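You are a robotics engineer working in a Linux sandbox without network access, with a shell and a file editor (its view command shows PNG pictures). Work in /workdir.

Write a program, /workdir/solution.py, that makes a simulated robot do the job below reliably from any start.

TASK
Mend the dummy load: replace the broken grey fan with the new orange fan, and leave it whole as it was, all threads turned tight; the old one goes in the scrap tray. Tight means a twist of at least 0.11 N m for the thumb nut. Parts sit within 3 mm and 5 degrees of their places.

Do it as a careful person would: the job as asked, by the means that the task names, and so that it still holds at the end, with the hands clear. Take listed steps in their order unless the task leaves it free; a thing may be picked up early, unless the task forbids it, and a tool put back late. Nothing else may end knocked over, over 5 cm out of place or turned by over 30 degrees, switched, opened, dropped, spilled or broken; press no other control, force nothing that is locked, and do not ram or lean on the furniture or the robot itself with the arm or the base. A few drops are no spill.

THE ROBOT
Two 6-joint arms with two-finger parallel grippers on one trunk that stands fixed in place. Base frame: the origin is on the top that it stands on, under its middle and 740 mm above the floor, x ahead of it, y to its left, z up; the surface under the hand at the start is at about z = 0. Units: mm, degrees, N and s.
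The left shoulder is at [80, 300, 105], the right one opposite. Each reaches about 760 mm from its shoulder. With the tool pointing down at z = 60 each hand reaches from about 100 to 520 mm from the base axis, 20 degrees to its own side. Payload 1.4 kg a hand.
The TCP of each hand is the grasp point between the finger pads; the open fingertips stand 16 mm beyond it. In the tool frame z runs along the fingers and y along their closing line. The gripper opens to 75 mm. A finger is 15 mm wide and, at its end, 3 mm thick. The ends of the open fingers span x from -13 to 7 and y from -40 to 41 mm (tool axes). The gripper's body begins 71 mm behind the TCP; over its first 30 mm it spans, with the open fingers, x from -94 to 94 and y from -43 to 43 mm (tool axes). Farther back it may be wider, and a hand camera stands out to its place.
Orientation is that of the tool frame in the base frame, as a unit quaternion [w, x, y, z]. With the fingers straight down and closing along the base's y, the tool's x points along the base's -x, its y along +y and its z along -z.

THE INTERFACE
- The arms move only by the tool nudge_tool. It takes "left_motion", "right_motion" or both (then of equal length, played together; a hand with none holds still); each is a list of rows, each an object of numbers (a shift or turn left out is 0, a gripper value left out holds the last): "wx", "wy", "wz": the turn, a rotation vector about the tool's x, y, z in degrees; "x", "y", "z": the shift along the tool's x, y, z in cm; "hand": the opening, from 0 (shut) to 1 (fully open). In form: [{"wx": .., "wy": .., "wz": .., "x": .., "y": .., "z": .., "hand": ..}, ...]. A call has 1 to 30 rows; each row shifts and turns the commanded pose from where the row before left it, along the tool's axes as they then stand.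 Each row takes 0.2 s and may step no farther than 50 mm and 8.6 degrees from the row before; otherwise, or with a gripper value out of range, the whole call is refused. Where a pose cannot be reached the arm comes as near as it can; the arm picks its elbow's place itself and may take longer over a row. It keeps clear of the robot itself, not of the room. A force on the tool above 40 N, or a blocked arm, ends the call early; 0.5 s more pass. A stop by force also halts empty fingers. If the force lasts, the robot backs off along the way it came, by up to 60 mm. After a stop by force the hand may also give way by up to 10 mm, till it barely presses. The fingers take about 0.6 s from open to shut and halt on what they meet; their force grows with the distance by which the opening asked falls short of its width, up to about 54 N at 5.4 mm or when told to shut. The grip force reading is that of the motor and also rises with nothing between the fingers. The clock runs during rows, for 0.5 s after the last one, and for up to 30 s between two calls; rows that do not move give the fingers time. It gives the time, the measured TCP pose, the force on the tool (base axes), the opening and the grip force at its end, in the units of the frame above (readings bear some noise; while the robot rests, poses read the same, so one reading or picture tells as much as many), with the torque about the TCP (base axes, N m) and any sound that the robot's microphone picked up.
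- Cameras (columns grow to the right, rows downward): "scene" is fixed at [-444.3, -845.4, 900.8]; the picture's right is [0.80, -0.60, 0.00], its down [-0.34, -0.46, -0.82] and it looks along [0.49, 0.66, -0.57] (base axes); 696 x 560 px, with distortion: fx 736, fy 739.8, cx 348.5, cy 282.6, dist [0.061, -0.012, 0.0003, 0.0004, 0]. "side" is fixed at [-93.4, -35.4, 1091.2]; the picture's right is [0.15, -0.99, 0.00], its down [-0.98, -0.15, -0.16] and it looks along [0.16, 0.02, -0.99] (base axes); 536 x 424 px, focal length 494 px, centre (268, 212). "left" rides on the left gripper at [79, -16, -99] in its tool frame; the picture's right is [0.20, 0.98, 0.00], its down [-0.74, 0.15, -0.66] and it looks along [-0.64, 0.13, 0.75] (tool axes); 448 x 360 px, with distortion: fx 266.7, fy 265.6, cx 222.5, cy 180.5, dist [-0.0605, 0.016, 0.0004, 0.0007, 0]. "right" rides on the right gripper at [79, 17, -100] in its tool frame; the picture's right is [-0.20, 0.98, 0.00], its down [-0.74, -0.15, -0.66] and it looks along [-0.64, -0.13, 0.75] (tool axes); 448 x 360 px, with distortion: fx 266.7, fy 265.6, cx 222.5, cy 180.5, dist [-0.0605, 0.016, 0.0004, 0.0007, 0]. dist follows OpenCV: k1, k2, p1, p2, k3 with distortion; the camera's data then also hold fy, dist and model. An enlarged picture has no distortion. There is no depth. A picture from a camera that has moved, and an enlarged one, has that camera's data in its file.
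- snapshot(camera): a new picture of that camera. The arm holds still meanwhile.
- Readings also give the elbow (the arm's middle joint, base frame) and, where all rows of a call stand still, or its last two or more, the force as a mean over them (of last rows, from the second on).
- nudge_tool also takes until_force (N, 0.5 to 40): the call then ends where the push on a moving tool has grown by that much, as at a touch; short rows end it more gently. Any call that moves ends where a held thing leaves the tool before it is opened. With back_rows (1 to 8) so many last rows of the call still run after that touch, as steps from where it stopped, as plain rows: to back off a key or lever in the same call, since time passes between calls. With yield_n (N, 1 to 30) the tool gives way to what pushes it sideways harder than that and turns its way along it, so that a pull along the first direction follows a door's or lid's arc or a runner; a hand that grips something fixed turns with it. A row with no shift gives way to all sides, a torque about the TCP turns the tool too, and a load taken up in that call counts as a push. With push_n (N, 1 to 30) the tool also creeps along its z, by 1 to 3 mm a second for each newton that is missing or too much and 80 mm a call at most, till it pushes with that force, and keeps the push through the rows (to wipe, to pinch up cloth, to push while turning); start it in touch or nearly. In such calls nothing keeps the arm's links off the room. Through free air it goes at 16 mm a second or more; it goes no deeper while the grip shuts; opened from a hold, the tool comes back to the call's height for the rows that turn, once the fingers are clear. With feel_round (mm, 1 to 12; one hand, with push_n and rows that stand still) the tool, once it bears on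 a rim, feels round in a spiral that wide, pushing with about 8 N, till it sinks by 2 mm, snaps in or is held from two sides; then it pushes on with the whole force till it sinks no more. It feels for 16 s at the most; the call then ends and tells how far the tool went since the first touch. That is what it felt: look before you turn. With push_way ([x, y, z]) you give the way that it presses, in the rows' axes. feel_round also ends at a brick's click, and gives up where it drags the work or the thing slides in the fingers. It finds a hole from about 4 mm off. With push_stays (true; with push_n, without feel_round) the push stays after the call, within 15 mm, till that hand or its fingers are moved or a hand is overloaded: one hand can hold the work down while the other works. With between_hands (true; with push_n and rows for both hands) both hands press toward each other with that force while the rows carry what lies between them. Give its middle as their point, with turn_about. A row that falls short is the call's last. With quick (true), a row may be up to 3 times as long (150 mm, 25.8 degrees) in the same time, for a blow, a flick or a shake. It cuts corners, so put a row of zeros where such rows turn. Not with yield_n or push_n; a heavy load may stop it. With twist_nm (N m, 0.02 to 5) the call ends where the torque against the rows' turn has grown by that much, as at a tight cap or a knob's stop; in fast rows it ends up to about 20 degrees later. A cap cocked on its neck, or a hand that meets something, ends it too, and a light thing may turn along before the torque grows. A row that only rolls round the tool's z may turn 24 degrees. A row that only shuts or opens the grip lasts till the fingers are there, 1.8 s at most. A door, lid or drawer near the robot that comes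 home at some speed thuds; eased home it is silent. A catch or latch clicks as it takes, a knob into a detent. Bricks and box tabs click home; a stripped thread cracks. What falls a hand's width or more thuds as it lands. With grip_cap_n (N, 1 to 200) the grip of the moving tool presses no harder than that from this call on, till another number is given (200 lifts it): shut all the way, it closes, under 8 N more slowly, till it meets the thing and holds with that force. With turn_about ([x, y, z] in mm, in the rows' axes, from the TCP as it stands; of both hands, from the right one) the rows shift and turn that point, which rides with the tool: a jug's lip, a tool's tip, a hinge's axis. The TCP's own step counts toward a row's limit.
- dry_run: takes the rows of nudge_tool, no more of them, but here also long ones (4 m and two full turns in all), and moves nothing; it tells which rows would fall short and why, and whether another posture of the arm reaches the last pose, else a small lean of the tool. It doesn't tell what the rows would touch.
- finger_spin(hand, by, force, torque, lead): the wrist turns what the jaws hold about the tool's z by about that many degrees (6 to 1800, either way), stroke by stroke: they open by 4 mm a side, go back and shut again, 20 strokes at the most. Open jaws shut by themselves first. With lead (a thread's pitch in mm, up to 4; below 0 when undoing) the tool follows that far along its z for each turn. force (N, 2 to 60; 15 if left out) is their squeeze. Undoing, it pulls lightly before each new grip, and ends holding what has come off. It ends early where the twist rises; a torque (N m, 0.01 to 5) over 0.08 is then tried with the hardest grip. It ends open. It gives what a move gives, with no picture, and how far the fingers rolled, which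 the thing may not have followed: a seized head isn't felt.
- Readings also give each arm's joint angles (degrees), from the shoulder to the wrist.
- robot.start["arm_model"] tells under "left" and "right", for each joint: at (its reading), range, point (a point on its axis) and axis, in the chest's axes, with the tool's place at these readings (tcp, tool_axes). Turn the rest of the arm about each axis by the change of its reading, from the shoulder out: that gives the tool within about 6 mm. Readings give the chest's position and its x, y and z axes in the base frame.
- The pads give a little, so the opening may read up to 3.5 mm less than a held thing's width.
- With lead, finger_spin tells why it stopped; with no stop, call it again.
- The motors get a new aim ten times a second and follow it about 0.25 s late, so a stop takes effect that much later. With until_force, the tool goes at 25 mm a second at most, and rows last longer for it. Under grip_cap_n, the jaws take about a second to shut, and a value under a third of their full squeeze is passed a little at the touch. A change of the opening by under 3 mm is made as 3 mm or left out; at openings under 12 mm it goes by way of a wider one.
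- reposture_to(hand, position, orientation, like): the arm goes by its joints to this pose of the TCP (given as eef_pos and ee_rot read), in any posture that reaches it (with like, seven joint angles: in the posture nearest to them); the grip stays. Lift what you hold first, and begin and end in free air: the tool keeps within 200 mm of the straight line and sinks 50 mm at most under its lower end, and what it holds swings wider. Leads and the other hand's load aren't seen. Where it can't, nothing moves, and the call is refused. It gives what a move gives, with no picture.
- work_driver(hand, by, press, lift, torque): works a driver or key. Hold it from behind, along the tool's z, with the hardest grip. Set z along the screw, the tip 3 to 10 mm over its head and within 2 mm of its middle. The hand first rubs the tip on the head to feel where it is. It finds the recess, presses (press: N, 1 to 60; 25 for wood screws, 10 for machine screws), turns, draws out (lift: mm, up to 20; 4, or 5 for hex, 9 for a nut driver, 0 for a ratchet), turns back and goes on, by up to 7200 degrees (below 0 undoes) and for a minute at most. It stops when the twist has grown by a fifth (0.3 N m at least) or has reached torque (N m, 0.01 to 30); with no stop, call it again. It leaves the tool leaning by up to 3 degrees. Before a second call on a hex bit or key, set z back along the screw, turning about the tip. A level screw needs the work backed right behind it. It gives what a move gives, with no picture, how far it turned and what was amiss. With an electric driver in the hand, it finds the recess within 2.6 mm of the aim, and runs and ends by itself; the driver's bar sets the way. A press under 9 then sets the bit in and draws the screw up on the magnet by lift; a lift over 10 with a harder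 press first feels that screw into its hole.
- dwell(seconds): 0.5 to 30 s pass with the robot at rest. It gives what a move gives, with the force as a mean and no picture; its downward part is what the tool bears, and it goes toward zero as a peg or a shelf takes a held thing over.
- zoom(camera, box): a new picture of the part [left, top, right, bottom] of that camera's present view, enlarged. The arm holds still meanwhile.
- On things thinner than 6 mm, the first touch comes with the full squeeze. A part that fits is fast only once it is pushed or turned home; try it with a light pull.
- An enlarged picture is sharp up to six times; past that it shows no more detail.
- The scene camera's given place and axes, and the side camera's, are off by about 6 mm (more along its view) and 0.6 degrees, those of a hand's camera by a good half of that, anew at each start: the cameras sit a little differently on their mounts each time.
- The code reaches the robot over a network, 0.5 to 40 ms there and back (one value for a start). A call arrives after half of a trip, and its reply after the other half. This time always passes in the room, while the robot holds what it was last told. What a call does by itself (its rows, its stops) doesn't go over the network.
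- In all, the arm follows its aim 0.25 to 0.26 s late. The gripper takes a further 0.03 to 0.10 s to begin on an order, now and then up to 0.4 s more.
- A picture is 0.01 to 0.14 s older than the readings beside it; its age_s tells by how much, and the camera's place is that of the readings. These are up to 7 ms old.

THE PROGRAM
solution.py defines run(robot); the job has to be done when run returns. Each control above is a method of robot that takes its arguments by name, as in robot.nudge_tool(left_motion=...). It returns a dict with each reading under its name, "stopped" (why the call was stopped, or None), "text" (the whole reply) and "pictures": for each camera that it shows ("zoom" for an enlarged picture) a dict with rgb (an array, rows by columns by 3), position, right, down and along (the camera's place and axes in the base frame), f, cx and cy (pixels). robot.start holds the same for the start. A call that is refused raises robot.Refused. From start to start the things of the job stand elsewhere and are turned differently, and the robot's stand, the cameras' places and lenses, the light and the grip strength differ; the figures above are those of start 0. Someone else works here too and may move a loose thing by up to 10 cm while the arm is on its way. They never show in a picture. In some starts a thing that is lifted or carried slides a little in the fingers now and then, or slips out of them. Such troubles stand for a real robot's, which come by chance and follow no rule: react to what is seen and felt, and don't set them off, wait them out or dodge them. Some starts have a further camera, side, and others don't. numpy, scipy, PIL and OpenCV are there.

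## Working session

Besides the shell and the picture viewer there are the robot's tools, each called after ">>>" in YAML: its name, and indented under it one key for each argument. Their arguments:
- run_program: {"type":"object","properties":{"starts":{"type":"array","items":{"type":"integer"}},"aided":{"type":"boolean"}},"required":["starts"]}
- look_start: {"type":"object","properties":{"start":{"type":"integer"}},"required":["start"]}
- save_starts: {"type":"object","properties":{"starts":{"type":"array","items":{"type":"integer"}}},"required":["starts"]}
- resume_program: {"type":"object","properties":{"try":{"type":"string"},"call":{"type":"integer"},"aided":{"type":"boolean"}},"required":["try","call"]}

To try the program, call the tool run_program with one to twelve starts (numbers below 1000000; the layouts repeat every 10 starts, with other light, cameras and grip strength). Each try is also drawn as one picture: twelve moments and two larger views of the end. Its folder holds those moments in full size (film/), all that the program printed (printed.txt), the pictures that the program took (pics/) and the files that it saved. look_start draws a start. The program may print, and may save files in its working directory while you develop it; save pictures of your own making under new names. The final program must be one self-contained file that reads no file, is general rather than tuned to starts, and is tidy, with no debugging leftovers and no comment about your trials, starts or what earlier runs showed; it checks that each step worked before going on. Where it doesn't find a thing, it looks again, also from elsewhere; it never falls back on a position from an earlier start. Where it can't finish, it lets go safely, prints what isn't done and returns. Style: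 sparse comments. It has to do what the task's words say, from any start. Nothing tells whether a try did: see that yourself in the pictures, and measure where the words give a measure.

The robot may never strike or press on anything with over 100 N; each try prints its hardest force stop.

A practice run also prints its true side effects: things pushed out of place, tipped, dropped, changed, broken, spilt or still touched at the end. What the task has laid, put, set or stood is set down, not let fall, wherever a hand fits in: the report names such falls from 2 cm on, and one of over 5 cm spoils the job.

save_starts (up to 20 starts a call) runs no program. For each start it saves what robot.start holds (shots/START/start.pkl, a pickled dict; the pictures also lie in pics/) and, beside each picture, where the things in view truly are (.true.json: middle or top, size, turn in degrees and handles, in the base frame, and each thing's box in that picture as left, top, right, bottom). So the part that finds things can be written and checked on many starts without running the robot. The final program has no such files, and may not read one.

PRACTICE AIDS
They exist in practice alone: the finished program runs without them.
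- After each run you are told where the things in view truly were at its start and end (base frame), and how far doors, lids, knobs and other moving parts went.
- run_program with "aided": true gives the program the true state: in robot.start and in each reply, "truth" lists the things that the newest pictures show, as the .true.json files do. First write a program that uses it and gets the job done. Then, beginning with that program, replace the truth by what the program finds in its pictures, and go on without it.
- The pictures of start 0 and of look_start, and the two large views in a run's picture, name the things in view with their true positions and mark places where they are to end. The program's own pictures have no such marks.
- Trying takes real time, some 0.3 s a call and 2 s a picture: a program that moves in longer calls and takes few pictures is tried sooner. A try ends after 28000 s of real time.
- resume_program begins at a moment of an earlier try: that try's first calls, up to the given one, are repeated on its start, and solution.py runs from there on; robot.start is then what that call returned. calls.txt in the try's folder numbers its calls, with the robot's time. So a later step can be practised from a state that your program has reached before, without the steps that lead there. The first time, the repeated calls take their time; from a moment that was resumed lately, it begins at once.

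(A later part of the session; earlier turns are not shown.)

```bash
cd /workdir; grep -E '^#(3[5-9]|4[0-9]|5[0-9]|14[2-9]|15[01]) ' runs/022_start46/moves.txt | sed 's/nudge_tool right//' | cut -c1-210; ls runs/022_start46/film; sed -n 50,56p runs/022_start46/calls.txt | cut -c1-600
```

```text
#35 t=67.2  rows=13 {'quick': True} p=[185.3, -56.1, 112.7] q=[71.9, -3.8, 0.0, 111.2, 72.5, 90.8, -111.0] F=[1.1, 1.4, 1.1] M=[0.15, -0.01, -0.03] w=19.1 g=29.1 {}
#36 t=68.2  rows=1 {} p=[183.8, -58.2, 111.7] q=[71.9, -3.8, 0.0, 111.4, 72.9, 90.7, -111.7] F=[0.2, 1.6, 0.0] M=[0.02, -0.02, -0.04] w=35.3 g=0.1 {}
#37 t=71.1  rows=12 {'quick': True} p=[180.8, -58.0, 111.2] q=[55.4, -3.8, 0.0, 111.2, 73.0, 91.0, 110.2] F=[1.9, 1.9, 0.7] M=[0.02, 0.02, 0.01] w=35.3 g=0.0 {}
#38 t=72.5  rows=1 {'grip_cap_n': 30} p=[182.5, -57.4, 109.9] q=[55.3, -3.8, 0.0, 111.5, 72.7, 91.2, 112.2] F=[1.9, 1.1, 2.2] M=[-0.02, 0.06, -0.01] w=19.1 g=28.8 {}
#39 t=75.6  rows=13 {'quick': True} p=[185.1, -55.8, 112.7] q=[72.0, -3.8, 0.0, 111.2, 72.5, 90.8, -111.0] F=[0.7, 1.4, 1.6] M=[0.18, -0.02, -0.06] w=19.1 g=29.0 {}
#40 t=76.6  rows=1 {} p=[184.5, -57.1, 112.7] q=[72.0, -3.8, 0.0, 111.2, 72.9, 90.8, -111.8] F=[-0.1, 0.6, 0.9] M=[0.05, -0.01, -0.06] w=35.3 g=0.0 {}
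#41 t=79.9  rows=14 {'quick': True} p=[182.2, -57.5, 110.4] q=[55.3, -3.6, 0.0, 111.2, 73.0, 91.1, 111.7] F=[1.3, 1.3, 0.9] M=[0.03, -0.04, 0.03] w=35.3 g=0.1 {}
#44 t=81.6  rows=1 {'grip_cap_n': 30} p=[182.6, -57.4, 110.3] q=[55.3, -3.6, 0.0, 111.2, 72.9, 91.1, 111.9] F=[1.2, 1.9, 1.9] M=[-0.05, 0.03, -0.01] w=19.1 g=29.3 {}
#45 t=84.7  rows=13 {'quick': True} p=[184.8, -56.0, 112.9] q=[72.1, -3.8, 0.0, 111.2, 72.5, 90.8, -110.8] F=[1.0, 1.3, 2.2] M=[0.14, -0.02, -0.04] w=19.1 g=29.6 {}
#46 t=85.7  rows=1 {} p=[184.1, -56.8, 112.5] q=[72.0, -3.8, 0.0, 111.2, 72.7, 90.7, -111.8] F=[0.8, 1.5, 1.6] M=[0.0, -0.05, -0.02] w=35.3 g=0.0 {}
#47 t=88.6  rows=12 {'quick': True} p=[180.9, -59.9, 109.3] q=[55.1, -4.0, 0.0, 111.9, 72.7, 91.1, 110.2] F=[1.4, 1.9, 0.9] M=[0.04, 0.01, 0.04] w=35.3 g=0.1 {}
#48 t=90.2  rows=1 {'grip_cap_n': 30} p=[182.5, -57.9, 109.2] q=[55.3, -4.0, 0.0, 111.9, 72.4, 91.3, 112.3] F=[1.6, 1.2, 1.3] M=[-0.03, 0.07, 0.02] w=19.1 g=28.8 {}
#49 t=93.3  rows=13 {'quick': True} p=[184.4, -56.2, 112.0] q=[71.9, -3.6, 0.0, 111.1, 72.6, 90.5, -111.0] F=[1.6, 1.8, 0.7] M=[0.19, -0.05, -0.02] w=19.1 g=29.0 {}
#50 t=94.7  rows=4 {} p=[183.5, -56.3, 112.4] q=[72.0, -3.7, 0.0, 111.1, 72.8, 90.4, -111.3] F=[1.4, -0.5, -9.0] M=[0.08, -0.13, -0.05] w=19.1 g=29.0 {}
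#51 t=95.8  rows=2 {} p=[184.9, -55.5, 112.1] q=[71.9, -3.5, 0.0, 111.0, 72.5, 90.6, -110.6] F=[-3.4, -2.4, 0.3] M=[-0.02, -0.09, 0.06] w=19.1 g=28.1 {}
#52 t=96.7  rows=1 {} p=[185.5, -55.3, 112.2] q=[72.0, -3.5, 0.0, 111.0, 72.3, 90.8, -110.1] F=[-1.1, -1.5, -1.6] M=[-0.02, 0.04, 0.02] w=35.3 g=0.1 {}
#53 t=99.7  rows=12 {'quick': True} p=[156.5, -81.3, 109.4] q=[56.1, -3.7, 0.0, 111.8, 78.7, 90.3, 102.6] F=[2.3, -1.2, 3.2] M=[0.03, 0.89, 1.14] w=34.9 g=0.1 {}
#54 t=101.2  rows=1 {'grip_cap_n': 30} p=[158.7, -80.4, 108.3] q=[56.1, -3.8, 0.0, 112.0, 78.8, 90.4, 106.8] F=[1.6, -0.7, 1.8] M=[-0.1, 0.53, 0.83] w=19.4 g=26.4 {}
#55 t=104.5  rows=13 {'quick': True} p=[178.5, -86.7, 112.5] q=[72.1, -4.1, 0.0, 111.7, 79.1, 92.0, -109.6] F=[-0.6, -3.4, 3.0] M=[0.26, -0.06, 0.01] w=19.4 g=26.3 {}
#56 t=105.8  rows=4 {} p=[178.8, -88.9, 112.9] q=[72.1, -4.1, 0.0, 111.7, 79.7, 92.3, -110.2] F=[1.1, -2.6, -8.0] M=[0.15, -0.15, 0.02] w=19.4 g=26.1 {}
#57 t=106.8  rows=2 {} p=[178.7, -88.0, 113.0] q=[72.1, -4.1, 0.0, 111.7, 79.3, 92.2, -109.2] F=[1.9, -1.3, -4.7] M=[0.08, -0.09, 0.03] w=19.4 g=26.7 {}
#58 t=107.7  rows=1 {} p=[177.7, -84.6, 113.3] q=[72.4, -4.3, 0.0, 111.7, 78.6, 92.0, -109.0] F=[0.3, 1.0, -0.1] M=[-0.03, -0.02, 0.06] w=35.3 g=0.1 {}
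#59 t=111.1  rows=14 {'quick': True} p=[182.1, -57.8, 109.4] q=[55.5, -4.0, 0.0, 111.8, 72.5, 91.4, 112.2] F=[1.8, 1.2, 0.8] M=[0.0, 0.0, 0.03] w=35.3 g=0.0 {}
#142 t=251.6  rows=14 {'quick': True} p=[198.0, -27.0, 109.3] q=[56.2, 3.3, 0.0, 104.6, 72.0, 91.2, 111.8] F=[2.1, 1.9, 0.9] M=[-0.03, 0.01, 0.01] w=35.3 g=0.0 {}
#145 t=253.3  rows=1 {'grip_cap_n': 30} p=[196.9, -28.1, 108.7] q=[56.2, 3.2, 0.0, 104.9, 72.1, 91.1, 111.9] F=[2.6, 1.2, -0.1] M=[-0.02, -0.02, -0.02] w=19.1 g=29.0 {}
#146 t=256.5  rows=13 {'quick': True} p=[197.9, -26.6, 111.3] q=[71.0, 2.8, 0.0, 104.9, 71.9, 90.3, -113.0] F=[0.6, 2.9, 0.9] M=[-0.02, -0.01, -0.02] w=19.1 g=29.3 {}
#147 t=257.8  rows=4 {} p=[197.6, -27.4, 113.0] q=[71.0, 2.7, 0.0, 104.6, 72.5, 90.3, -113.4] F=[-0.1, -0.4, -1.3] M=[0.02, -0.02, -0.01] w=19.1 g=29.5 {}
#148 t=258.8  rows=2 {} p=[197.8, -27.2, 110.7] q=[71.0, 2.8, 0.0, 105.0, 71.8, 90.3, -112.5] F=[0.1, 0.4, 6.0] M=[-0.06, 0.01, 0.04] w=19.1 g=29.5 {}
#149 t=260.6  rows=1 {} p=[197.9, -27.1, 111.1] q=[71.1, 2.8, 0.0, 105.0, 71.9, 90.4, -112.5] F=[0.2, -0.1, 0.3] M=[-0.01, 0.05, 0.0] w=35.3 g=0.1 {}
#150 t=263.5  rows=12 {'quick': True} p=[208.5, -29.9, 110.2] q=[55.8, 2.7, 0.0, 104.7, 70.7, 94.3, 109.5] F=[4.7, -1.0, 2.6] M=[0.0, -0.02, 0.22] w=34.9 g=0.0 {}
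#151 t=265.6  rows=1 {'grip_cap_n': 30} p=[204.1, -40.8, 109.0] q=[55.7, 2.6, 0.0, 104.9, 73.6, 94.8, 112.0] F=[0.3, -1.4, 0.4] M=[0.02, 0.0, -0.01] w=0.4 g=0.1 {'stopped': 'stopped in row 1 (right hand): the h
00_0s.png
01_41s.png
02_67s.png
03_106s.png
04_133s.png
05_194s.png
06_242s.png
07_333s.png
08_414s.png
09_587s.png
10_687s.png
11_786s.png
50 94.7 s nudge_tool
51 95.8 s nudge_tool
52 96.7 s nudge_tool
53 99.7 s nudge_tool
54 101.2 s nudge_tool
55 104.5 s nudge_tool
56 105.8 s nudge_tool
```

```bash
cd /workdir; dev/log 022_start48 103 112 200; echo ....; dev/log 022_start48 148 160 200;  grep -E '^#(10[3-9]|15[0-6]) ' runs/022_start48/moves.txt | sed 's/nudge_tool right//' | cut -c1-210
```

```text
#103 t=193.4 right rows=14 {'quick': True} p=[140.6, -114.8, 111.6] F=[0.1, 0.0, 2.6] Mz=0.0 w=19.5 g=30.1
#104 t=194.3 right rows=1 p=[139.4, -116.1, 110.5] F=[0.6, 1.0, 1.0] Mz=-0.02 w=35.5 g=0.1
#105 t=197.8 right rows=15 {'quick': True} p=[167.1, -106.5, 116.6] F=[7.2, 1.3, 0.8] Mz=0.07 w=34.9 g=0.1
 0106_018_measure share=0.72 n=494 d=[-3.32 0.77 0.37 0.33 0.91 0.22] 
 0107_019_look_on_load share=0.77 n=66 d=[-0.41 0.25 -0.03 -0.11 -0.3 -0.01] 
 nut [-0.37 -0.07 2.99 0.13 -0.29 -0.01] [-27.82 -14.24 -3.88 -3.07 6.92 2.11]
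#108 t=199.7 right rows=1 {'grip_cap_n': 30} p=[151.1, -113.1, 114.9] F=[2.7, 2.1, 2.7] Mz=-0.03 w=0.0 g=0.0
#109 t=200.8 right rows=1 p=[165.9, -105.2, 117.7] F=[5.9, 1.0, 1.6] Mz=0.09 w=34.6 g=0.0
 TROUBLE Lost('the load is not where it was') Traceback (most recent call last):
 dum[184,-133,41]y-45t0 ora[261,52,13]y66t0 fan[184,-133,81]y-45t0 thu[149,-133,91]y70t0 thu[266,-221,12]y129t0 gre[181,-135,61]y-45t0 scr[172,184,14]y-89t0
#110 t=201.8 right rows=1 p=[169.8, -103.6, 119.0] F=[6.7, 1.8, 1.2] Mz=0.07 w=43.8 g=0.0
#111 t=203.3 right rows=5 p=[169.6, -103.3, 141.1] F=[-0.7, -1.0, -2.4] Mz=-0.05 w=44.5 g=0.1
 identify load scene [ 185. -125. 0.] 0.6597704417282961 653 [ 180.55 -131.86 -2.83] -45.74890219079833
....
#149 t=265.7 right rows=18 p=[181.8, -122.2, 130.5] F=[1.6, 0.8, 1.2] Mz=0.0 w=60.5 g=0.1
 0150_027_measure share=0.83 n=502 d=[ 0.19 0.37 -0.16 0.37 -0.01 0.08] 
#151 t=266.9 right rows=3 p=[183.2, -122.5, 117.5] F=[-0.6, 1.2, 0.8] Mz=-0.03 w=60.5 g=0.0
 0152_028_measure share=0.83 n=490 d=[ 0.8 -0.33 -0.76 0.28 0.07 -0.08] 
#153 t=268.3 right rows=4 p=[183.3, -122.1, 92.7] F=[-0.7, 0.5, 1.6] Mz=-0.02 w=60.5 g=0.1
 0154_029_measure share=0.81 n=466 d=[ 0.5 -0.21 -0.37 0.12 -0.13 -0.19] 
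#155 t=269.2 right rows=1 {'grip_cap_n': 40} p=[183.5, -121.8, 92.3] F=[0.4, 0.2, 3.8] Mz=0.01 w=58.9 g=36.1
#156 t=270.5 right rows=1 p=[183.4, -121.9, 90.8] F=[-0.7, -0.4, 0.4] Mz=-0.01 w=60.8 g=0.1
 TROUBLE Lost('the load is not where it was') Traceback (most recent call last):
 dum[184,-133,41]y-45t0 ora[261,52,13]y66t0 fan[184,-133,81]y-45t0 thu[287,-83,12]y-12t0 thu[266,-221,12]y129t0 gre[181,-135,61]y-45t0 scr[172,184,14]y-89t0
#157 t=271.4 right rows=1 p=[183.4, -121.9, 90.8] F=[0.0, 0.4, 0.9] Mz=0.02 w=71.0 g=0.0
#158 t=272.8 right rows=4 p=[183.2, -122.9, 126.7] F=[0.3, -0.3, -1.7] Mz=-0.01 w=71.0 g=0.2
 identify load right [ 180. -130. 0.] 0.8845585434940253 503 [ 178.29 -129.91 0.06] -45.81456231471527
#103 t=193.4  rows=14 {'quick': True} p=[140.6, -114.8, 111.6] q=[77.3, -22.6, 0.0, 125.7, 74.0, 89.0, -110.6] F=[0.1, 0.0, 2.6] M=[0.19, 0.04, 0.0] w=19.5 g=30.1 {}
#104 t=194.3  rows=1 {} p=[139.4, -116.1, 110.5] q=[77.5, -22.7, 0.0, 126.0, 74.2, 88.9, -111.0] F=[0.6, 1.0, 1.0] M=[-0.02, 0.0, -0.02] w=35.5 g=0.1 {}
#105 t=197.8  rows=15 {'quick': True} p=[167.1, -106.5, 116.6] q=[51.8, -23.9, 0.0, 126.2, 69.0, 91.7, 113.0] F=[7.2, 1.3, 0.8] M=[0.08, -0.1, 0.07] w=34.9 g=0.1 {}
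#108 t=199.7  rows=1 {'grip_cap_n': 30} p=[151.1, -113.1, 114.9] q=[52.6, -24.2, 0.0, 126.5, 72.3, 89.7, 113.3] F=[2.7, 2.1, 2.7] M=[-0.03, -0.02, -0.03] w=0.0 g=0.0 {}
#109 t=200.8  rows=1 {} p=[165.9, -105.2, 117.7] q=[52.2, -24.4, 0.0, 126.4, 68.9, 91.6, 113.6] F=[5.9, 1.0, 1.6] M=[-0.01, -0.01, 0.09] w=34.6 g=0.0 {}
#151 t=266.9  rows=3 {} p=[183.2, -122.5, 117.5] q=[53.2, -4.9, 0.0, 110.7, 71.8, 88.5, 4.3] F=[-0.6, 1.2, 0.8] M=[-0.02, 0.01, -0.03] w=60.5 g=0.0 {}
#153 t=268.3  rows=4 {} p=[183.3, -122.1, 92.7] q=[53.3, -4.2, 0.0, 115.7, 66.2, 88.6, 4.9] F=[-0.7, 0.5, 1.6] M=[-0.06, 0.03, -0.02] w=60.5 g=0.1 {}
#155 t=269.2  rows=1 {'grip_cap_n': 40} p=[183.5, -121.8, 92.3] q=[53.3, -4.2, 0.0, 115.8, 66.0, 88.6, 5.1] F=[0.4, 0.2, 3.8] M=[-0.06, 0.06, 0.01] w=58.9 g=36.1 {}
#156 t=270.5  rows=1 {} p=[183.4, -121.9, 90.8] q=[53.2, -3.9, 0.0, 115.9, 65.9, 88.6, 5.0] F=[-0.7, -0.4, 0.4] M=[0.02, 0.05, -0.01] w=60.8 g=0.1 {}
```

```bash
cd /workdir; python3 - <<'E'
import cv2,numpy as np
ims=[cv2.imread(f'runs/022_start46/film/{n}.png') for n in('02_67s','03_106s','04_133s','05_194s')]
print(ims[0].shape)
h,w=ims[0].shape[:2]
c=[cv2.resize(i[int(h*.2):int(h*.85),int(w*.25):int(w*.8)],None,fx=2,fy=2,interpolation=cv2.INTER_CUBIC) for i in ims]
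cv2.imwrite('v/a.png',np.vstack([np.hstack(c[:2]),np.hstack(c[2:])]))
E
```

```text
(400, 640, 3)
```

View /workdir/v/a.png

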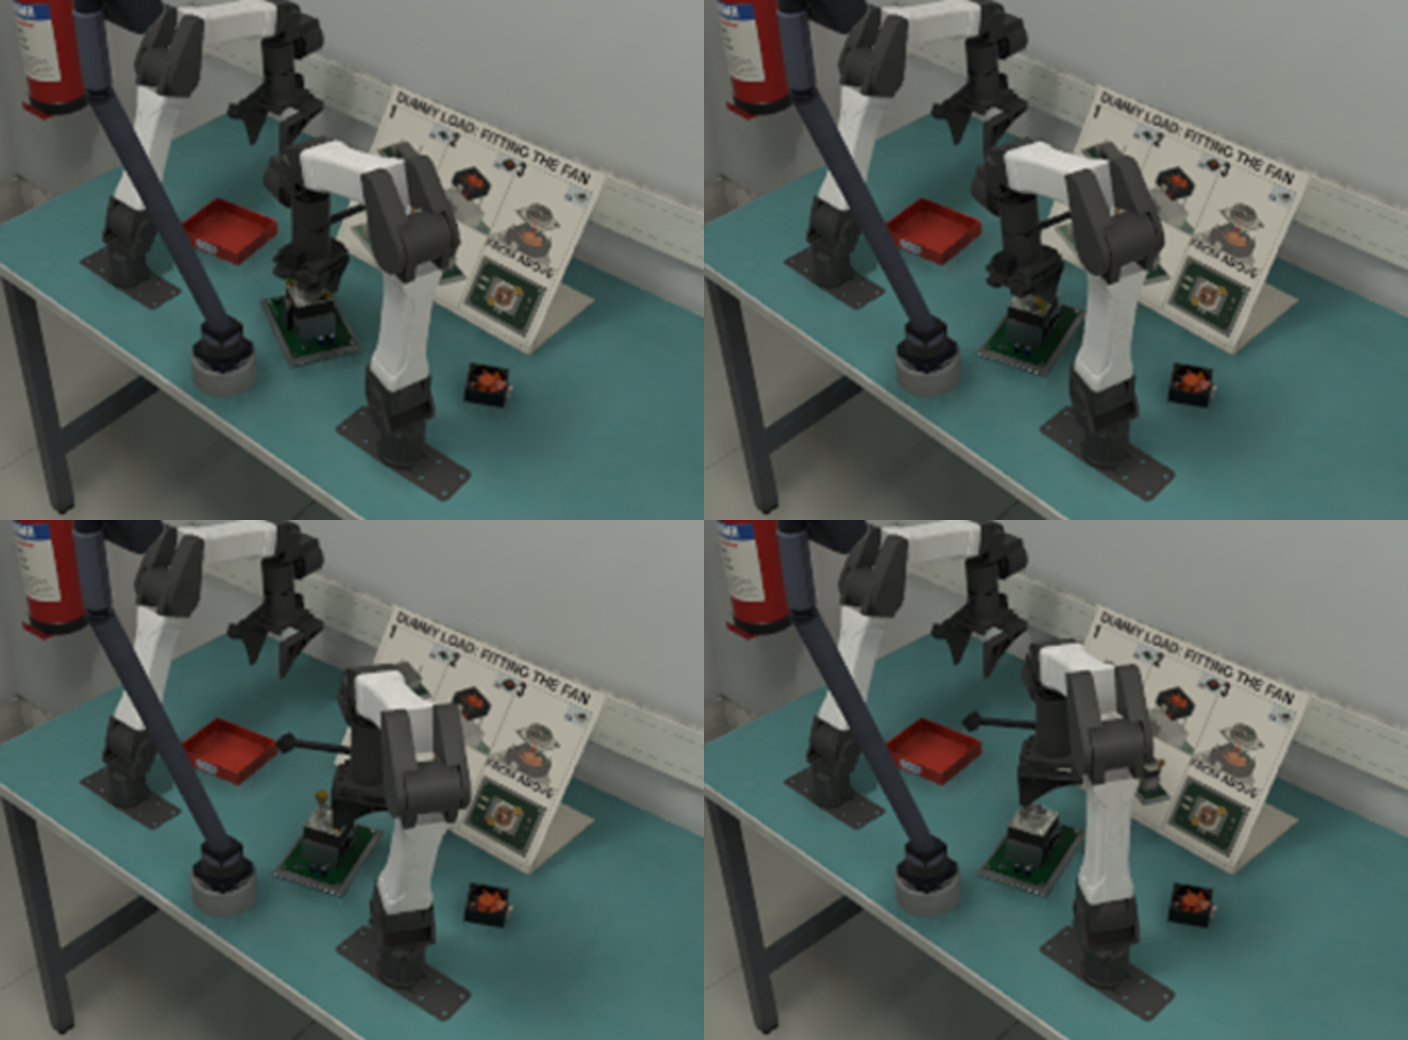

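```bash
cd /workdir; dev/log 022_start41 196 312 170 | grep -v -E 'alike|aligned|reposture' | awk '!/^#[0-9]+ t=/ || /left/' | cut -c1-190 | head -150
```

```text
 0197_042_in_hand share=0.66 n=237 d=[-0.6 -0.77 -2.24 0.89 -0.95 0.5 ] 
 0199_043_in_hand share=0.67 n=239 d=[-0.28 0.08 0.87 0.24 1.49 0.04] 
 bare 8 0
 0206_044_measure share=0.75 n=309 d=[-0.04 -0.83 -0.75 -0.08 -0.06 -0.04] 
#208 t=336.9 left rows=30 p=[145.0, -54.0, 114.0] F=[-1.6, 4.5, -0.4] Mz=0.03 w=74.8 g=0.1
#209 t=339.5 left rows=10 p=[95.0, -79.0, 65.8] F=[0.0, -1.9, 0.9] Mz=0.02 w=74.8 g=0.0
 0210_045_measure share=0.87 n=308 d=[ 4.91 2.75 2.08 -0.49 0.02 -3.91] 
#211 t=340.8 left rows=3 p=[104.8, -74.0, 46.5] F=[-0.5, -3.9, 0.1] Mz=0.02 w=74.8 g=0.1
 0212_046_measure share=0.85 n=309 d=[ 0.97 -0.29 1.89 -0.58 -0.03 -0.03] 
#213 t=341.9 left rows=2 p=[104.3, -74.8, 46.3] F=[0.9, -2.7, -0.1] Mz=0.02 w=74.8 g=0.0
#214 t=342.8 left rows=2 p=[104.4, -75.7, 48.1] F=[0.2, -4.9, 0.1] Mz=-0.05 w=74.8 g=0.1
#215 t=344.1 left rows=4 p=[104.8, -76.6, 26.3] F=[-0.1, -0.5, 0.8] Mz=-0.02 w=74.8 g=0.0
 0216_047_measure share=0.86 n=307 d=[-1.41 0.49 0.57 -0.34 0.15 0.1 ] 
#217 t=345.1 left rows=2 p=[102.8, -72.6, 24.2] F=[-0.8, 1.1, 0.4] Mz=0.05 w=74.8 g=0.1
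#218 t=346.1 left rows=2 p=[103.1, -75.6, 23.1] F=[-0.7, 0.0, 1.6] Mz=0.05 w=74.8 g=0.1
 0219_048_measure share=0.81 n=306 d=[ 0.03 0.25 0.88 -0.35 0.14 -0.09] 
#220 t=347.9 left rows=1 {'grip_cap_n': 40} p=[102.9, -76.4, 22.9] F=[-1.0, -1.8, 3.7] Mz=-0.01 w=59.7 g=32.7
#221 t=350.1 left rows=8 p=[104.5, -75.6, 61.1] F=[-0.3, 1.2, -3.4] Mz=0.03 w=59.7 g=33.0
 0222_049_in_hand share=0.80 n=256 d=[0.16 0.92 0.26 0.18 0.01 0.08] 
#223 t=352.3 left rows=30 p=[115.6, -60.0, 98.7] F=[0.1, -3.8, 0.8] Mz=-0.06 w=26.1 g=0.0 {'stopped': 'stopped in row 6 (left hand): the held thing left the tool; the com
 TROUBLE Lost('the orange fan is not where it was') Traceback (most recent call last):
 stopped = self.nudge(rows[i:i + 30], **options)
 dum[171,69,41]y-63t0 ora[109,-76,13]y-175t0 fan[220,498,8]y61t0 thu[260,119,12]y-114t0 thu[255,181,12]y14t0 gre[229,339,17]y-18t0 scr[236,324,14]y-78t0
#225 t=354.0 left rows=1 p=[115.1, -59.8, 98.7] F=[-0.4, 0.7, 0.2] Mz=0.0 w=36.0 g=0.1
#226 t=355.3 left rows=4 p=[115.1, -59.7, 135.0] F=[-0.3, 4.7, -1.4] Mz=0.01 w=36.0 g=0.0
 identify orange fan left [105. -80. -0.] 0.8153070873523811 313 [110.13 -82.9 0.65] -175.135536599936
#232 t=362.7 left rows=9 p=[110.0, -75.9, 65.1] F=[0.0, -3.0, -0.1] Mz=0.04 w=75.1 g=0.0
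 0233_050_measure share=0.86 n=311 d=[-2.05 -1.12 1.3 -0.33 -0.02 -0.28] 
#234 t=364.7 left rows=3 p=[108.5, -77.2, 50.8] F=[0.6, -0.5, 1.4] Mz=0.01 w=75.1 g=0.0
 0235_051_measure share=0.86 n=309 d=[-0.7 -0.22 0.36 -0.31 -0.02 0.08] 
#236 t=365.7 left rows=2 p=[107.5, -78.3, 50.2] F=[-0.2, 0.6, 0.7] Mz=0.07 w=75.1 g=0.2
#237 t=366.6 left rows=2 p=[107.9, -77.4, 48.9] F=[-0.7, 0.0, 1.2] Mz=-0.01 w=75.1 g=0.0
#238 t=367.9 left rows=4 p=[107.9, -76.9, 23.9] F=[0.4, 0.8, 1.1] Mz=-0.05 w=75.1 g=0.1
 0239_052_measure share=0.82 n=307 d=[-0.27 -0.28 0.49 -0.36 -0.03 0.03] 
#240 t=369.8 left rows=1 {'grip_cap_n': 40} p=[107.5, -77.5, 22.9] F=[0.6, -2.1, 4.6] Mz=0.0 w=59.7 g=32.9
#241 t=371.9 left rows=8 p=[109.5, -75.8, 61.6] F=[-0.6, 0.6, -2.5] Mz=0.0 w=59.7 g=33.1
 0242_053_in_hand share=0.80 n=257 d=[-0.15 0.68 0.87 0.08 0.21 -0.2 ] 
#243 t=378.8 left rows=30 p=[166.0, 64.0, 119.5] F=[0.5, -2.0, 1.3] Mz=-0.02 w=59.7 g=33.0
#244 t=380.3 left rows=5 p=[169.0, 68.3, 117.1] F=[1.2, -1.6, 1.3] Mz=-0.02 w=59.7 g=33.2
 0245_054_in_hand share=0.73 n=257 d=[ 0.01 0.06 -0.05 -0.04 -0.05 0.01] 
 0246_055_measure share=0.96 n=173 d=[ 0.4 1.28 -0.6 0.29 0.19 0.22] 
#247 t=381.3 left rows=2 p=[169.2, 68.3, 105.1] F=[0.0, -0.1, 1.2] Mz=-0.06 w=59.7 g=32.9
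 0248_056_measure share=0.95 n=169 d=[-0.29 0.89 -0.64 0.24 0.3 0.17] 
#249 t=382.3 left rows=2 p=[169.4, 67.3, 104.6] F=[-0.1, -0.2, 0.3] Mz=0.02 w=59.7 g=32.8
#250 t=383.2 left rows=2 p=[169.4, 67.2, 107.0] F=[0.4, -1.6, -0.1] Mz=0.05 w=59.7 g=33.6
#251 t=384.1 left rows=2 p=[168.4, 67.7, 102.2] F=[-0.9, -0.3, -0.7] Mz=0.03 w=59.7 g=33.2
 0252_057_measure share=0.95 n=178 d=[-0.6 1.2 -0.73 0.33 0.36 0.03] 
#253 t=385.1 left rows=2 p=[168.5, 66.9, 108.0] F=[0.6, -1.6, 0.3] Mz=-0.04 w=59.7 g=32.8
#254 t=386.0 left rows=2 p=[168.6, 67.3, 104.7] F=[-0.6, -0.7, 0.7] Mz=0.01 w=59.7 g=32.9
 0255_058_measure share=0.95 n=176 d=[-0.43 0.95 -0.6 0.3 0.32 -0.01] 
#256 t=387.6 left rows=5 p=[168.3, 67.2, 98.3] F=[2.6, -1.4, 0.1] Mz=0.0 w=59.7 g=33.1
 0257_059_in_hand share=0.76 n=257 d=[0.02 0.02 0. 0.04 0. 0.03] 
 0258_060_measure share=0.95 n=180 d=[-1.16 0.77 -0.41 0.25 0.21 -0.3 ] 
 lowered [-0.01 0.7 29.72 0.21 0.1 -0.05] 34.0 [2.6, -1.4, 0.1] dum[171,69,41]y-63t0 ora[169,67,90]y-63t0 fan[220,498,8]y61t0 thu[260,119,12]y-114t0 thu[255,181,12]y14t0 
#259 t=389.8 left rows=8 p=[167.2, 66.9, 68.3] F=[1.8, 0.7, 7.2] Mz=0.02 w=59.7 g=33.5
#260 t=392.4 left rows=10 {'push_n': 8, 'push_way': [-0.0040986741369786195, -0.011803640452576227, 0.9999219344240753]} p=[167.2, 67.0, 68.3] F=[0.4, 1.0, 7.1] Mz=0.01 w
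 0261_061_in_hand share=0.62 n=257 d=[-0.05 -0.07 0.08 -0.08 0.03 -0.01] 
 0262_062_measure share=0.96 n=193 d=[-1.7 0.08 -0.82 0.16 0.33 -0.12] 
 pushed 8 [-0.46 0.22 0.19 0.04 0.01 -0.03] [0.4, 1.0, 7.1] dum[171,69,41]y-63t0 ora[168,68,61]y-63t0 fan[220,498,8]y61t0 thu[260,119,12]y-114t0 thu[255,181,12]y14t0 gre[
#264 t=394.3 left rows=1 p=[167.4, 67.2, 68.7] F=[-0.6, 0.2, -0.1] Mz=0.02 w=74.8 g=0.0
#265 t=395.8 left rows=5 p=[167.9, 67.2, 93.1] F=[0.8, -0.4, -2.2] Mz=-0.01 w=74.8 g=0.1
 0266_063_measure share=0.79 n=498 d=[-1.28 1.19 0.23 -0.15 0.29 -0.16] 
 0267_064_look_on_load share=0.80 n=261 d=[ 0.34 -0.33 -0.05 0.23 -0.05 0.03] 
 mounted [ 0.4 0.19 -0.05 0.15 0.18 0.03] dum[171,69,41]y-63t0 ora[168,68,61]y-63t0 fan[220,498,8]y61t0 thu[260,119,12]y-114t0 thu[255,181,12]y14t0 gre[229,339,17]y-18t0 
 done fit the orange fan dum[171,69,41]y-63t0 ora[168,68,61]y-63t0 fan[220,498,8]y61t0 thu[260,119,12]y-114t0 thu[255,181,12]y14t0 gre[229,339,17]y-18t0 scr[236,324,14]y-
#268 t=402.8 left rows=30 p=[216.1, 414.4, 139.8] F=[-1.6, -0.8, -2.1] Mz=0.07 w=60.9 g=0.1
#269 t=406.7 left rows=17 p=[214.8, 497.7, 61.9] F=[0.2, -0.2, 0.3] Mz=0.03 w=60.9 g=0.1
 0270_065_measure share=0.84 n=195 d=[ 3.05 1.69 -1.25 0.33 0.35 0.21] 
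#271 t=408.0 left rows=3 p=[218.9, 497.7, 44.4] F=[-0.6, 0.9, 1.4] Mz=0.0 w=60.9 g=0.1
 0272_066_measure share=0.84 n=198 d=[ 0.74 -0.03 -1.39 0.27 0.43 0.09] 
#273 t=409.0 left rows=2 p=[219.6, 498.0, 44.5] F=[1.2, 1.8, -0.2] Mz=0.04 w=60.9 g=0.1
#274 t=410.4 left rows=4 p=[218.7, 498.2, 20.3] F=[-0.9, 1.0, 0.9] Mz=0.02 w=60.9 g=0.1
 0275_067_measure share=0.75 n=184 d=[-0.52 0.18 -1.41 0.18 0.34 -0.53] 
#276 t=412.4 left rows=1 {'grip_cap_n': 40} p=[219.1, 498.1, 20.0] F=[0.0, 0.6, 4.5] Mz=0.02 w=44.7 g=32.3
#277 t=414.5 left rows=8 p=[218.5, 498.0, 59.3] F=[0.6, -0.5, -1.9] Mz=0.01 w=44.7 g=33.1
 0278_068_in_hand share=0.91 n=161 d=[-0.19 -0.41 0.38 0.57 0.48 0.73] 
#279 t=421.4 left rows=30 p=[195.7, 156.3, 113.9] F=[-0.4, -0.1, -1.5] Mz=0.04 w=44.7 g=32.5
#280 t=424.5 left rows=13 p=[169.3, 71.3, 116.5] F=[-0.7, 2.5, -2.1] Mz=-0.03 w=44.7 g=32.7
 0281_069_in_hand share=0.91 n=161 d=[-0.05 0.03 0.07 0.07 0.06 0.01] 
 0282_070_measure share=0.75 n=214 d=[-1.92 1.42 -0.13 0.26 0.45 -0.14] 
#283 t=425.5 left rows=2 p=[170.9, 71.0, 107.5] F=[0.5, 0.0, 0.8] Mz=-0.05 w=44.7 g=32.7
 0284_071_measure share=0.79 n=204 d=[-0.67 0.69 -0.82 0.19 0.13 -0.09] 
#285 t=426.5 left rows=2 p=[171.6, 68.1, 105.4] F=[-1.0, -0.6, 0.7] Mz=0.05 w=44.7 g=33.2
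#286 t=427.4 left rows=2 p=[171.5, 68.8, 104.9] F=[0.3, -0.9, 0.9] Mz=0.01 w=44.7 g=32.6
#287 t=428.3 left rows=2 p=[171.2, 69.7, 106.1] F=[0.6, -2.3, 0.8] Mz=-0.04 w=44.7 g=32.7
 0288_072_measure share=0.77 n=207 d=[-1.13 1.8 0.35 0.25 0.19 -0.08] 
#289 t=429.3 left rows=2 p=[170.9, 69.8, 106.4] F=[1.0, -1.9, 0.7] Mz=-0.02 w=44.7 g=32.8
#290 t=430.2 left rows=2 p=[170.6, 71.6, 106.7] F=[1.1, -1.6, 0.3] Mz=0.01 w=44.7 g=32.4
#291 t=431.1 left rows=2 p=[170.8, 70.8, 106.6] F=[-0.2, -1.7, 0.0] Mz=-0.01 w=44.7 g=32.6
 0292_073_measure share=0.79 n=200 d=[-0.82 0.92 -0.18 0.13 0.19 -0.06] 
#293 t=432.1 left rows=2 p=[171.1, 70.3, 106.4] F=[1.9, -0.5, 0.7] Mz=-0.03 w=44.7 g=32.8
 0294_074_measure share=0.79 n=201 d=[-0.73 0.98 -0.18 0.17 0.17 -0.06] 
#295 t=433.7 left rows=5 p=[171.2, 69.7, 98.9] F=[0.5, 0.5, 0.6] Mz=-0.03 w=44.7 g=32.3
 0296_075_in_hand share=0.92 n=161 d=[-0. 0.01 0.01 -0.03 0.02 -0.01] 
 0297_076_measure share=0.81 n=187 d=[-0.92 1.19 -0.47 0.26 0.12 -0.1 ] 
 lowered [ 0.64 0.44 5.36 -0. -0.2 0.26] 9.0 [0.5, 0.5, 0.6] dum[171,69,41]y-63t0 ora[168,68,61]y-63t0 fan[171,69,86]y-62t0 thu[260,119,12]y-114t0 thu[255,181,12]y14t0 gr
#298 t=435.0 left rows=3 p=[171.1, 69.6, 93.3] F=[0.1, -0.7, 5.2] Mz=0.04 w=44.7 g=32.7
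 0299_077_in_hand share=0.89 n=161 d=[ 0.01 -0.02 -0.03 -0.08 0.02 -0.03] 
 0300_078_measure share=0.85 n=165 d=[-1.03 0.88 -0.52 0.08 0.1 -0.2 ] 
 pushed 0 [ 0.75 0.45 -0.27 0.12 -0.23 0.1 ] [0.1, -0.7, 5.2] dum[171,69,41]y-63t0 ora[168,68,61]y-63t0 fan[171,69,81]y-62t0 thu[260,119,12]y-114t0 thu[255,181,12]y14t0 g
#302 t=436.7 left rows=1 p=[170.3, 69.2, 94.2] F=[-0.6, 0.4, -0.2] Mz=0.0 w=60.6 g=0.0
#303 t=438.2 left rows=5 p=[170.1, 69.9, 117.9] F=[0.0, 0.7, -2.1] Mz=0.01 w=60.6 g=0.1
 0304_079_measure share=0.73 n=395 d=[-0.14 1.59 0.59 -0.06 0.32 -0.09] 
 0305_080_look_on_load share=0.96 n=160 d=[ 0.24 -0.43 -0.22 -0.01 -0.37 -0.05] 
 mounted [ 0.51 0.06 -0.22 0.32 -0.17 -0.05] dum[171,69,41]y-63t0 ora[168,68,61]y-62t0 fan[171,69,81]y-62t0 thu[260,119,12]y-114t0 thu[255,181,12]y14t0 gre[229,339,17]y-1
 done fit the guard dum[171,69,41]y-63t0 ora[168,68,61]y-62t0 fan[171,69,81]y-62t0 thu[260,119,12]y-114t0 thu[255,181,12]y14t0 gre[229,339,17]y-18t0 scr[236,324,14]y-78t0
#306 t=443.2 left rows=20 p=[253.0, 185.5, 64.7] F=[-0.2, -0.3, 1.7] Mz=0.03 w=34.8 g=0.1
 0307_081_measure share=0.00 n=0 d=[0. 0. 0. 0. 0. 0.] 
 TROUBLE Lost('the thumb nut is not where it was') Traceback (most recent call last):
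 if norm(gap(X, self.look(arm, thing)) / (12, 12, 12, 20, 20, 10)) > 1:
 dum[171,69,41]y-63t0 ora[168,68,61]y-62t0 fan[171,69,81]y-62t0 thu[260,119,12]y-114t0 thu[312,155,10]y-165t90 gre[229,339,17]y-18t0 scr[236,324,14]y-78t0
#308 t=444.3 left rows=1 p=[253.3, 185.1, 64.3] F=[0.0, -0.2, -0.1] Mz=0.01 w=44.7 g=0.0
#309 t=445.6 left rows=4 p=[253.5, 185.5, 99.7] F=[0.1, -0.6, -1.9] Mz=0.03 w=44.7 g=0.1
 identify thumb nut scene [315. 155. 0.] 0.2122453598454125 117 [309.66 153.41 -0.26] -5.995217261138812
 identify thumb nut left [315. 155. 0.] 0.26091854636319484 86 [315.05 153.75 -1.11] 7.723913207604462
 identify thumb nut scene [275. 130. 0.] 0.563215958331351 116 [268.81 122.44 0.83] 1.9635501845965395
```

View /workdir/runs/022_start41/film.png

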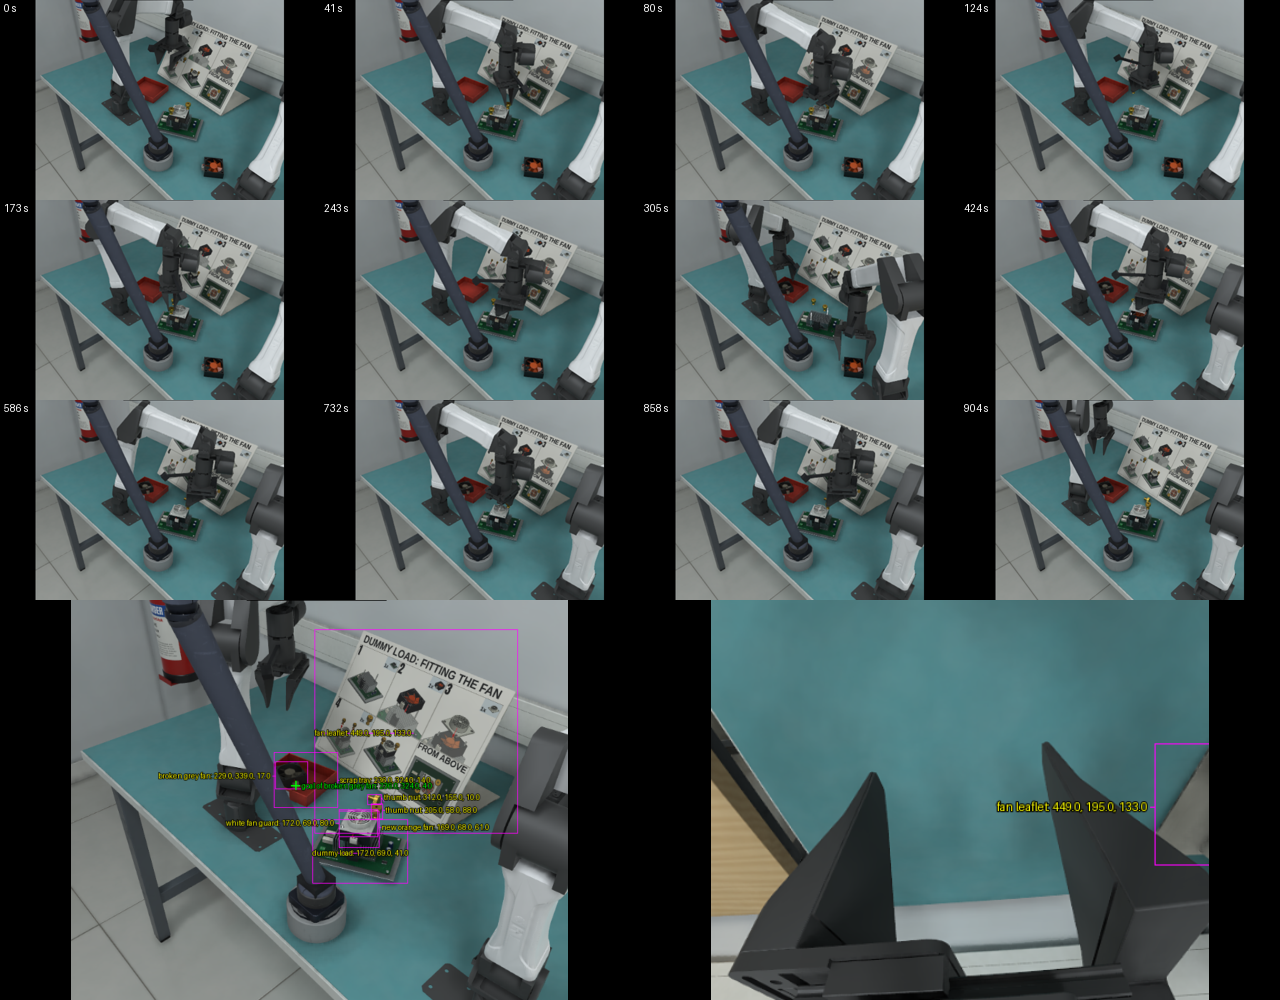

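```bash
cd /workdir; dev/log 022_start41 599 624 170 | grep -E 'identify|TROUBLE|t=' | cut -c1-170 | head -24; echo ....44; dev/log 022_start44 176 198 170 | grep -v alike; echo ....40; dev/log 022_start40 186 215 170 | grep -v alike
```

```text
#599 t=869.8 left rows=14 p=[257.7, 121.0, 68.0] F=[-0.5, -0.2, 0.8] Mz=0.04 w=34.8 g=0.2
 TROUBLE Lost('the thumb nut is not where it was') Traceback (most recent call last):
#601 t=870.8 left rows=1 p=[258.2, 121.6, 68.3] F=[-0.2, -0.3, 1.0] Mz=0.02 w=44.9 g=0.1
#602 t=872.1 left rows=4 p=[259.5, 121.4, 103.6] F=[-0.6, 1.1, -0.9] Mz=-0.01 w=44.9 g=0.1
 identify thumb nut left [310. 150. 0.] 0.2807322406866409 100 [307.12 153.06 0.47] 2.014605699316388
 identify thumb nut scene [315. 155. 0.] 0.2667107142835813 116 [311.37 154.76 0.53] 2.2502564595643113
 identify thumb nut left [220. -35. 0.] 0.21662370757427377 114 [218.96 -31.04 2.68] -2.700017487390865
#609 t=876.8 left rows=14 p=[293.9, 189.5, 156.2] F=[1.9, -2.2, 0.7] Mz=0.03 w=44.9 g=0.1
 identify thumb nut left [315. 155. -0.] 0.340461086295321 98 [314.95 157.02 0.06] -1.8206898220793006
 identify thumb nut scene [315. 155. 0.] 0.3042960890572939 117 [310.26 153.53 1.15] -1.3998097935816485
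 identify thumb nut side [310. 150. 0.] 0.317584320119549 98 [309.4 152.28 -0.16] -1.1482151163675087
#616 t=879.4 left rows=3 p=[293.0, 190.9, 154.5] F=[0.2, 0.5, 0.8] Mz=0.03 w=44.9 g=0.0
 identify thumb nut left [315. 155. 0.] 0.3296281990721659 99 [314.99 157.99 -0.3 ] -3.3243062277058755
 identify thumb nut left [480. 135. 0.] 0.29832269966034874 111 [472.24 138.32 0.57] -0.2111656661346614
 identify thumb nut left [475. 200. 0.] 0.44088697563040885 108 [470.46 199.47 0.11] -4.211575708870717
#621 t=882.9 left rows=10 p=[294.1, 189.2, 156.9] F=[2.0, -0.5, 0.9] Mz=0.06 w=44.9 g=0.1
 identify thumb nut left [315. 155. 0.] 0.356272579597835 99 [316.79 155.35 -1.11] 4.8026149822327335
 identify thumb nut left [375. 60. -0.] 0.5186053490988403 111 [388.5 24.88 -0.79] -4.308524825329258
 TROUBLE Trouble('no hand can bring the thumb nut to its place') Traceback (most recent call last):
 TROUBLE Trouble('no hand can bring the thumb nut to its place') Traceback (most recent call last):
 TROUBLE Trouble('no hand can bring the thumb nut to its place') Traceback (most recent call last):
 TROUBLE Trouble('no hand can bring the thumb nut to its place') Traceback (most recent call last):
 TROUBLE Trouble('no hand can bring the thumb nut to its place') Traceback (most recent call last):
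 TROUBLE Trouble('no hand can bring the thumb nut to its place') Traceback (most recent call last):
....44
#176 t=287.9 left rows=20 p=[147.1, 45.9, 72.5] F=[-0.9, 0.4, 1.5] Mz=0.05 w=74.7 g=0.1
 0177_038_measure share=0.81 n=305 d=[-14.52 -1.17 3.98 -0.97 0.25 -1. ] 
#178 t=290.4 left rows=5 p=[136.0, 45.5, 75.6] F=[1.6, -1.5, 0.7] Mz=-0.05 w=74.7 g=0.0
 0179_039_measure share=0.80 n=308 d=[-0.17 0.13 4.42 -1.02 0.37 0.06] 
#180 t=291.7 left rows=3 p=[135.6, 46.8, 60.5] F=[-0.6, 0.4, 1.9] Mz=0.02 w=74.7 g=0.1
 0181_040_measure share=0.80 n=306 d=[ 0.68 0.64 3.42 -0.92 0.48 0.17] 
#182 t=293.1 left rows=4 p=[135.8, 47.5, 35.7] F=[-0.4, 0.4, 1.3] Mz=0.02 w=74.7 g=0.0
 0183_041_measure share=0.75 n=297 d=[ 0.4 -0.45 3.2 -0.93 0.45 0.13] 
#184 t=294.2 left rows=2 p=[136.5, 46.3, 35.8] F=[-0.2, 2.7, 0.1] Mz=0.01 w=74.7 g=0.1
 0185_042_measure share=0.77 n=297 d=[ 0.32 0.66 3.49 -0.9 0.47 -0.06] 
#186 t=295.7 left rows=1 {'grip_cap_n': 40} p=[136.7, 45.8, 35.9] F=[-1.1, 2.0, -0.2] Mz=0.02 w=59.4 g=34.3
#187 t=297.9 left rows=8 p=[137.5, 46.7, 74.6] F=[-0.6, 0.1, -2.3] Mz=-0.01 w=59.4 g=35.2
 0188_043_in_hand share=0.77 n=259 d=[-0.03 0.32 0.05 -0.14 0.62 0.08] 
#189 t=300.6 left rows=30 p=[148.3, 51.4, 161.5] F=[-0.7, 1.3, -1.2] Mz=-0.04 w=20.1 g=0.1 {'stopped': 'stopped in row 7 (left hand): the held thing left the tool; the co
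 TROUBLE Lost('the orange fan is not where it was') Traceback (most recent call last):
 stopped = self.nudge(rows[i:i + 30], **options)
 dum[332,331,41]y-169t0 ora[142,37,13]y90t0 fan[257,184,8]y-150t0 thu[319,440,12]y-47t0 thu[260,461,12]y147t0 gre[432,507,17]y-163t0
 identify orange fan left [135. 25. 0.] 0.7864366179785952 312 [138.08 31.5 3.47] 89.7151652346654
#194 t=306.3 reposture_to left rows=0 p=[147.8, 51.1, 161.5] F=[-0.2, -0.4, 0.6] Mz=0.04 w=0.0 g=0.1
#195 t=309.0 left rows=11 p=[142.3, 41.8, 73.9] F=[0.4, 0.6, 0.8] Mz=0.04 w=74.7 g=0.0
 0196_044_measure share=0.79 n=304 d=[-4.59 -5.02 3.05 -0.8 0.29 -0.36] 
#197 t=311.1 left rows=3 p=[137.6, 36.9, 60.9] F=[0.8, 0.4, 1.2] Mz=-0.02 w=74.7 g=0.0
 0198_045_measure share=0.81 n=306 d=[-0.83 -0.46 3.24 -0.86 0.45 0.01] 
....40
#188 t=311.4 right rows=30 p=[91.0, -119.8, 142.1] F=[-0.1, 0.9, 1.2] Mz=0.03 w=75.0 g=0.1
#189 t=314.8 right rows=14 p=[24.7, -117.8, 74.4] F=[0.4, 1.6, 1.4] Mz=0.0 w=75.0 g=0.0
 0190_039_measure share=0.83 n=301 d=[-4.59 0.55 6.82 1.22 2.69 -1.84] 
#191 t=316.8 right rows=3 p=[22.3, -118.6, 66.2] F=[-1.3, 0.9, 0.9] Mz=0.04 w=75.0 g=0.0
 0192_040_measure share=0.83 n=301 d=[-0.39 -0.29 -0.01 -0.07 0.26 -0.21] 
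#193 t=318.2 right rows=2 p=[21.4, -118.9, 63.6] F=[0.5, -0.8, 0.3] Mz=0.0 w=75.0 g=0.1
#194 t=319.6 right rows=4 p=[22.1, -120.5, 37.9] F=[-0.6, 0.1, 1.2] Mz=-0.03 w=75.0 g=0.1
 0195_041_measure share=0.81 n=293 d=[-0.63 -0.47 -0.18 -0.14 -0.02 0.15] 
#196 t=320.7 right rows=2 p=[21.5, -118.2, 41.2] F=[-1.4, 1.5, 0.5] Mz=0.05 w=75.0 g=0.0
#197 t=321.8 right rows=2 p=[20.6, -118.3, 39.9] F=[1.9, 0.6, 1.4] Mz=0.04 w=75.0 g=0.0
 0198_042_measure share=0.82 n=293 d=[-1.06 0.21 0.05 0.02 0.02 0.22] 
#199 t=323.1 right rows=1 {'grip_cap_n': 40} p=[21.0, -116.9, 39.7] F=[0.2, -0.2, 2.5] Mz=-0.01 w=59.5 g=27.4 {'stopped': 'stopped in row 1 (right hand): the held thing l
#200 t=324.3 reposture_to right rows=0 p=[21.1, -116.8, 39.8] F=[0.2, 0.6, 0.0] Mz=0.02 w=59.3 g=32.2
#201 t=326.5 right rows=8 p=[22.3, -121.5, 79.4] F=[0.7, 1.3, -2.6] Mz=-0.04 w=59.3 g=32.2
 0202_043_in_hand share=0.77 n=257 d=[-0.35 -0.81 0.11 -0.18 0.68 -2.11] 
#203 t=330.5 right rows=16 p=[131.8, -55.3, 78.4] F=[-0.4, -2.7, -1.6] Mz=0.0 w=59.3 g=32.1
 0204_044_in_hand share=0.81 n=257 d=[-0.01 0.01 0.01 0.01 0.02 0.01] 
 bare 20 0
#206 t=332.2 right rows=5 p=[133.5, -55.4, 46.4] F=[-0.5, 0.0, 1.2] Mz=-0.03 w=59.3 g=31.6
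#207 t=333.6 right rows=4 p=[132.1, -57.3, 37.6] F=[-1.0, -2.8, 5.8] Mz=0.01 w=59.3 g=32.0
#208 t=334.7 right rows=3 p=[133.5, -57.6, 37.4] F=[-3.1, -2.6, 10.2] Mz=0.05 w=59.3 g=32.5
#209 t=335.5 reposture_to right rows=0 p=[133.3, -57.6, 37.9] F=[-0.1, 0.0, 1.3] Mz=-0.03 w=59.3 g=32.2
#210 t=336.4 right rows=1 p=[133.1, -57.6, 37.9] F=[-0.1, 0.6, -0.1] Mz=0.01 w=75.0 g=0.1
#211 t=338.0 right rows=4 p=[132.8, -60.1, 72.6] F=[0.3, -0.2, -1.0] Mz=0.01 w=75.0 g=0.0
 0212_045_measure share=0.87 n=300 d=[ 0.29 0.36 -2.37 -0.56 0.14 0.22] 
#213 t=344.8 right rows=30 p=[275.2, -414.7, 167.7] F=[-2.9, 1.3, -1.8] Mz=-0.01 w=75.0 g=0.0
#214 t=345.9 right rows=3 p=[273.6, -415.2, 167.9] F=[-1.3, 1.3, -1.4] Mz=-0.01 w=75.0 g=0.0
#215 t=352.6 left rows=30 p=[118.2, 9.2, 154.9] F=[0.3, 2.1, -2.6] Mz=-0.05 w=74.6 g=0.1
```

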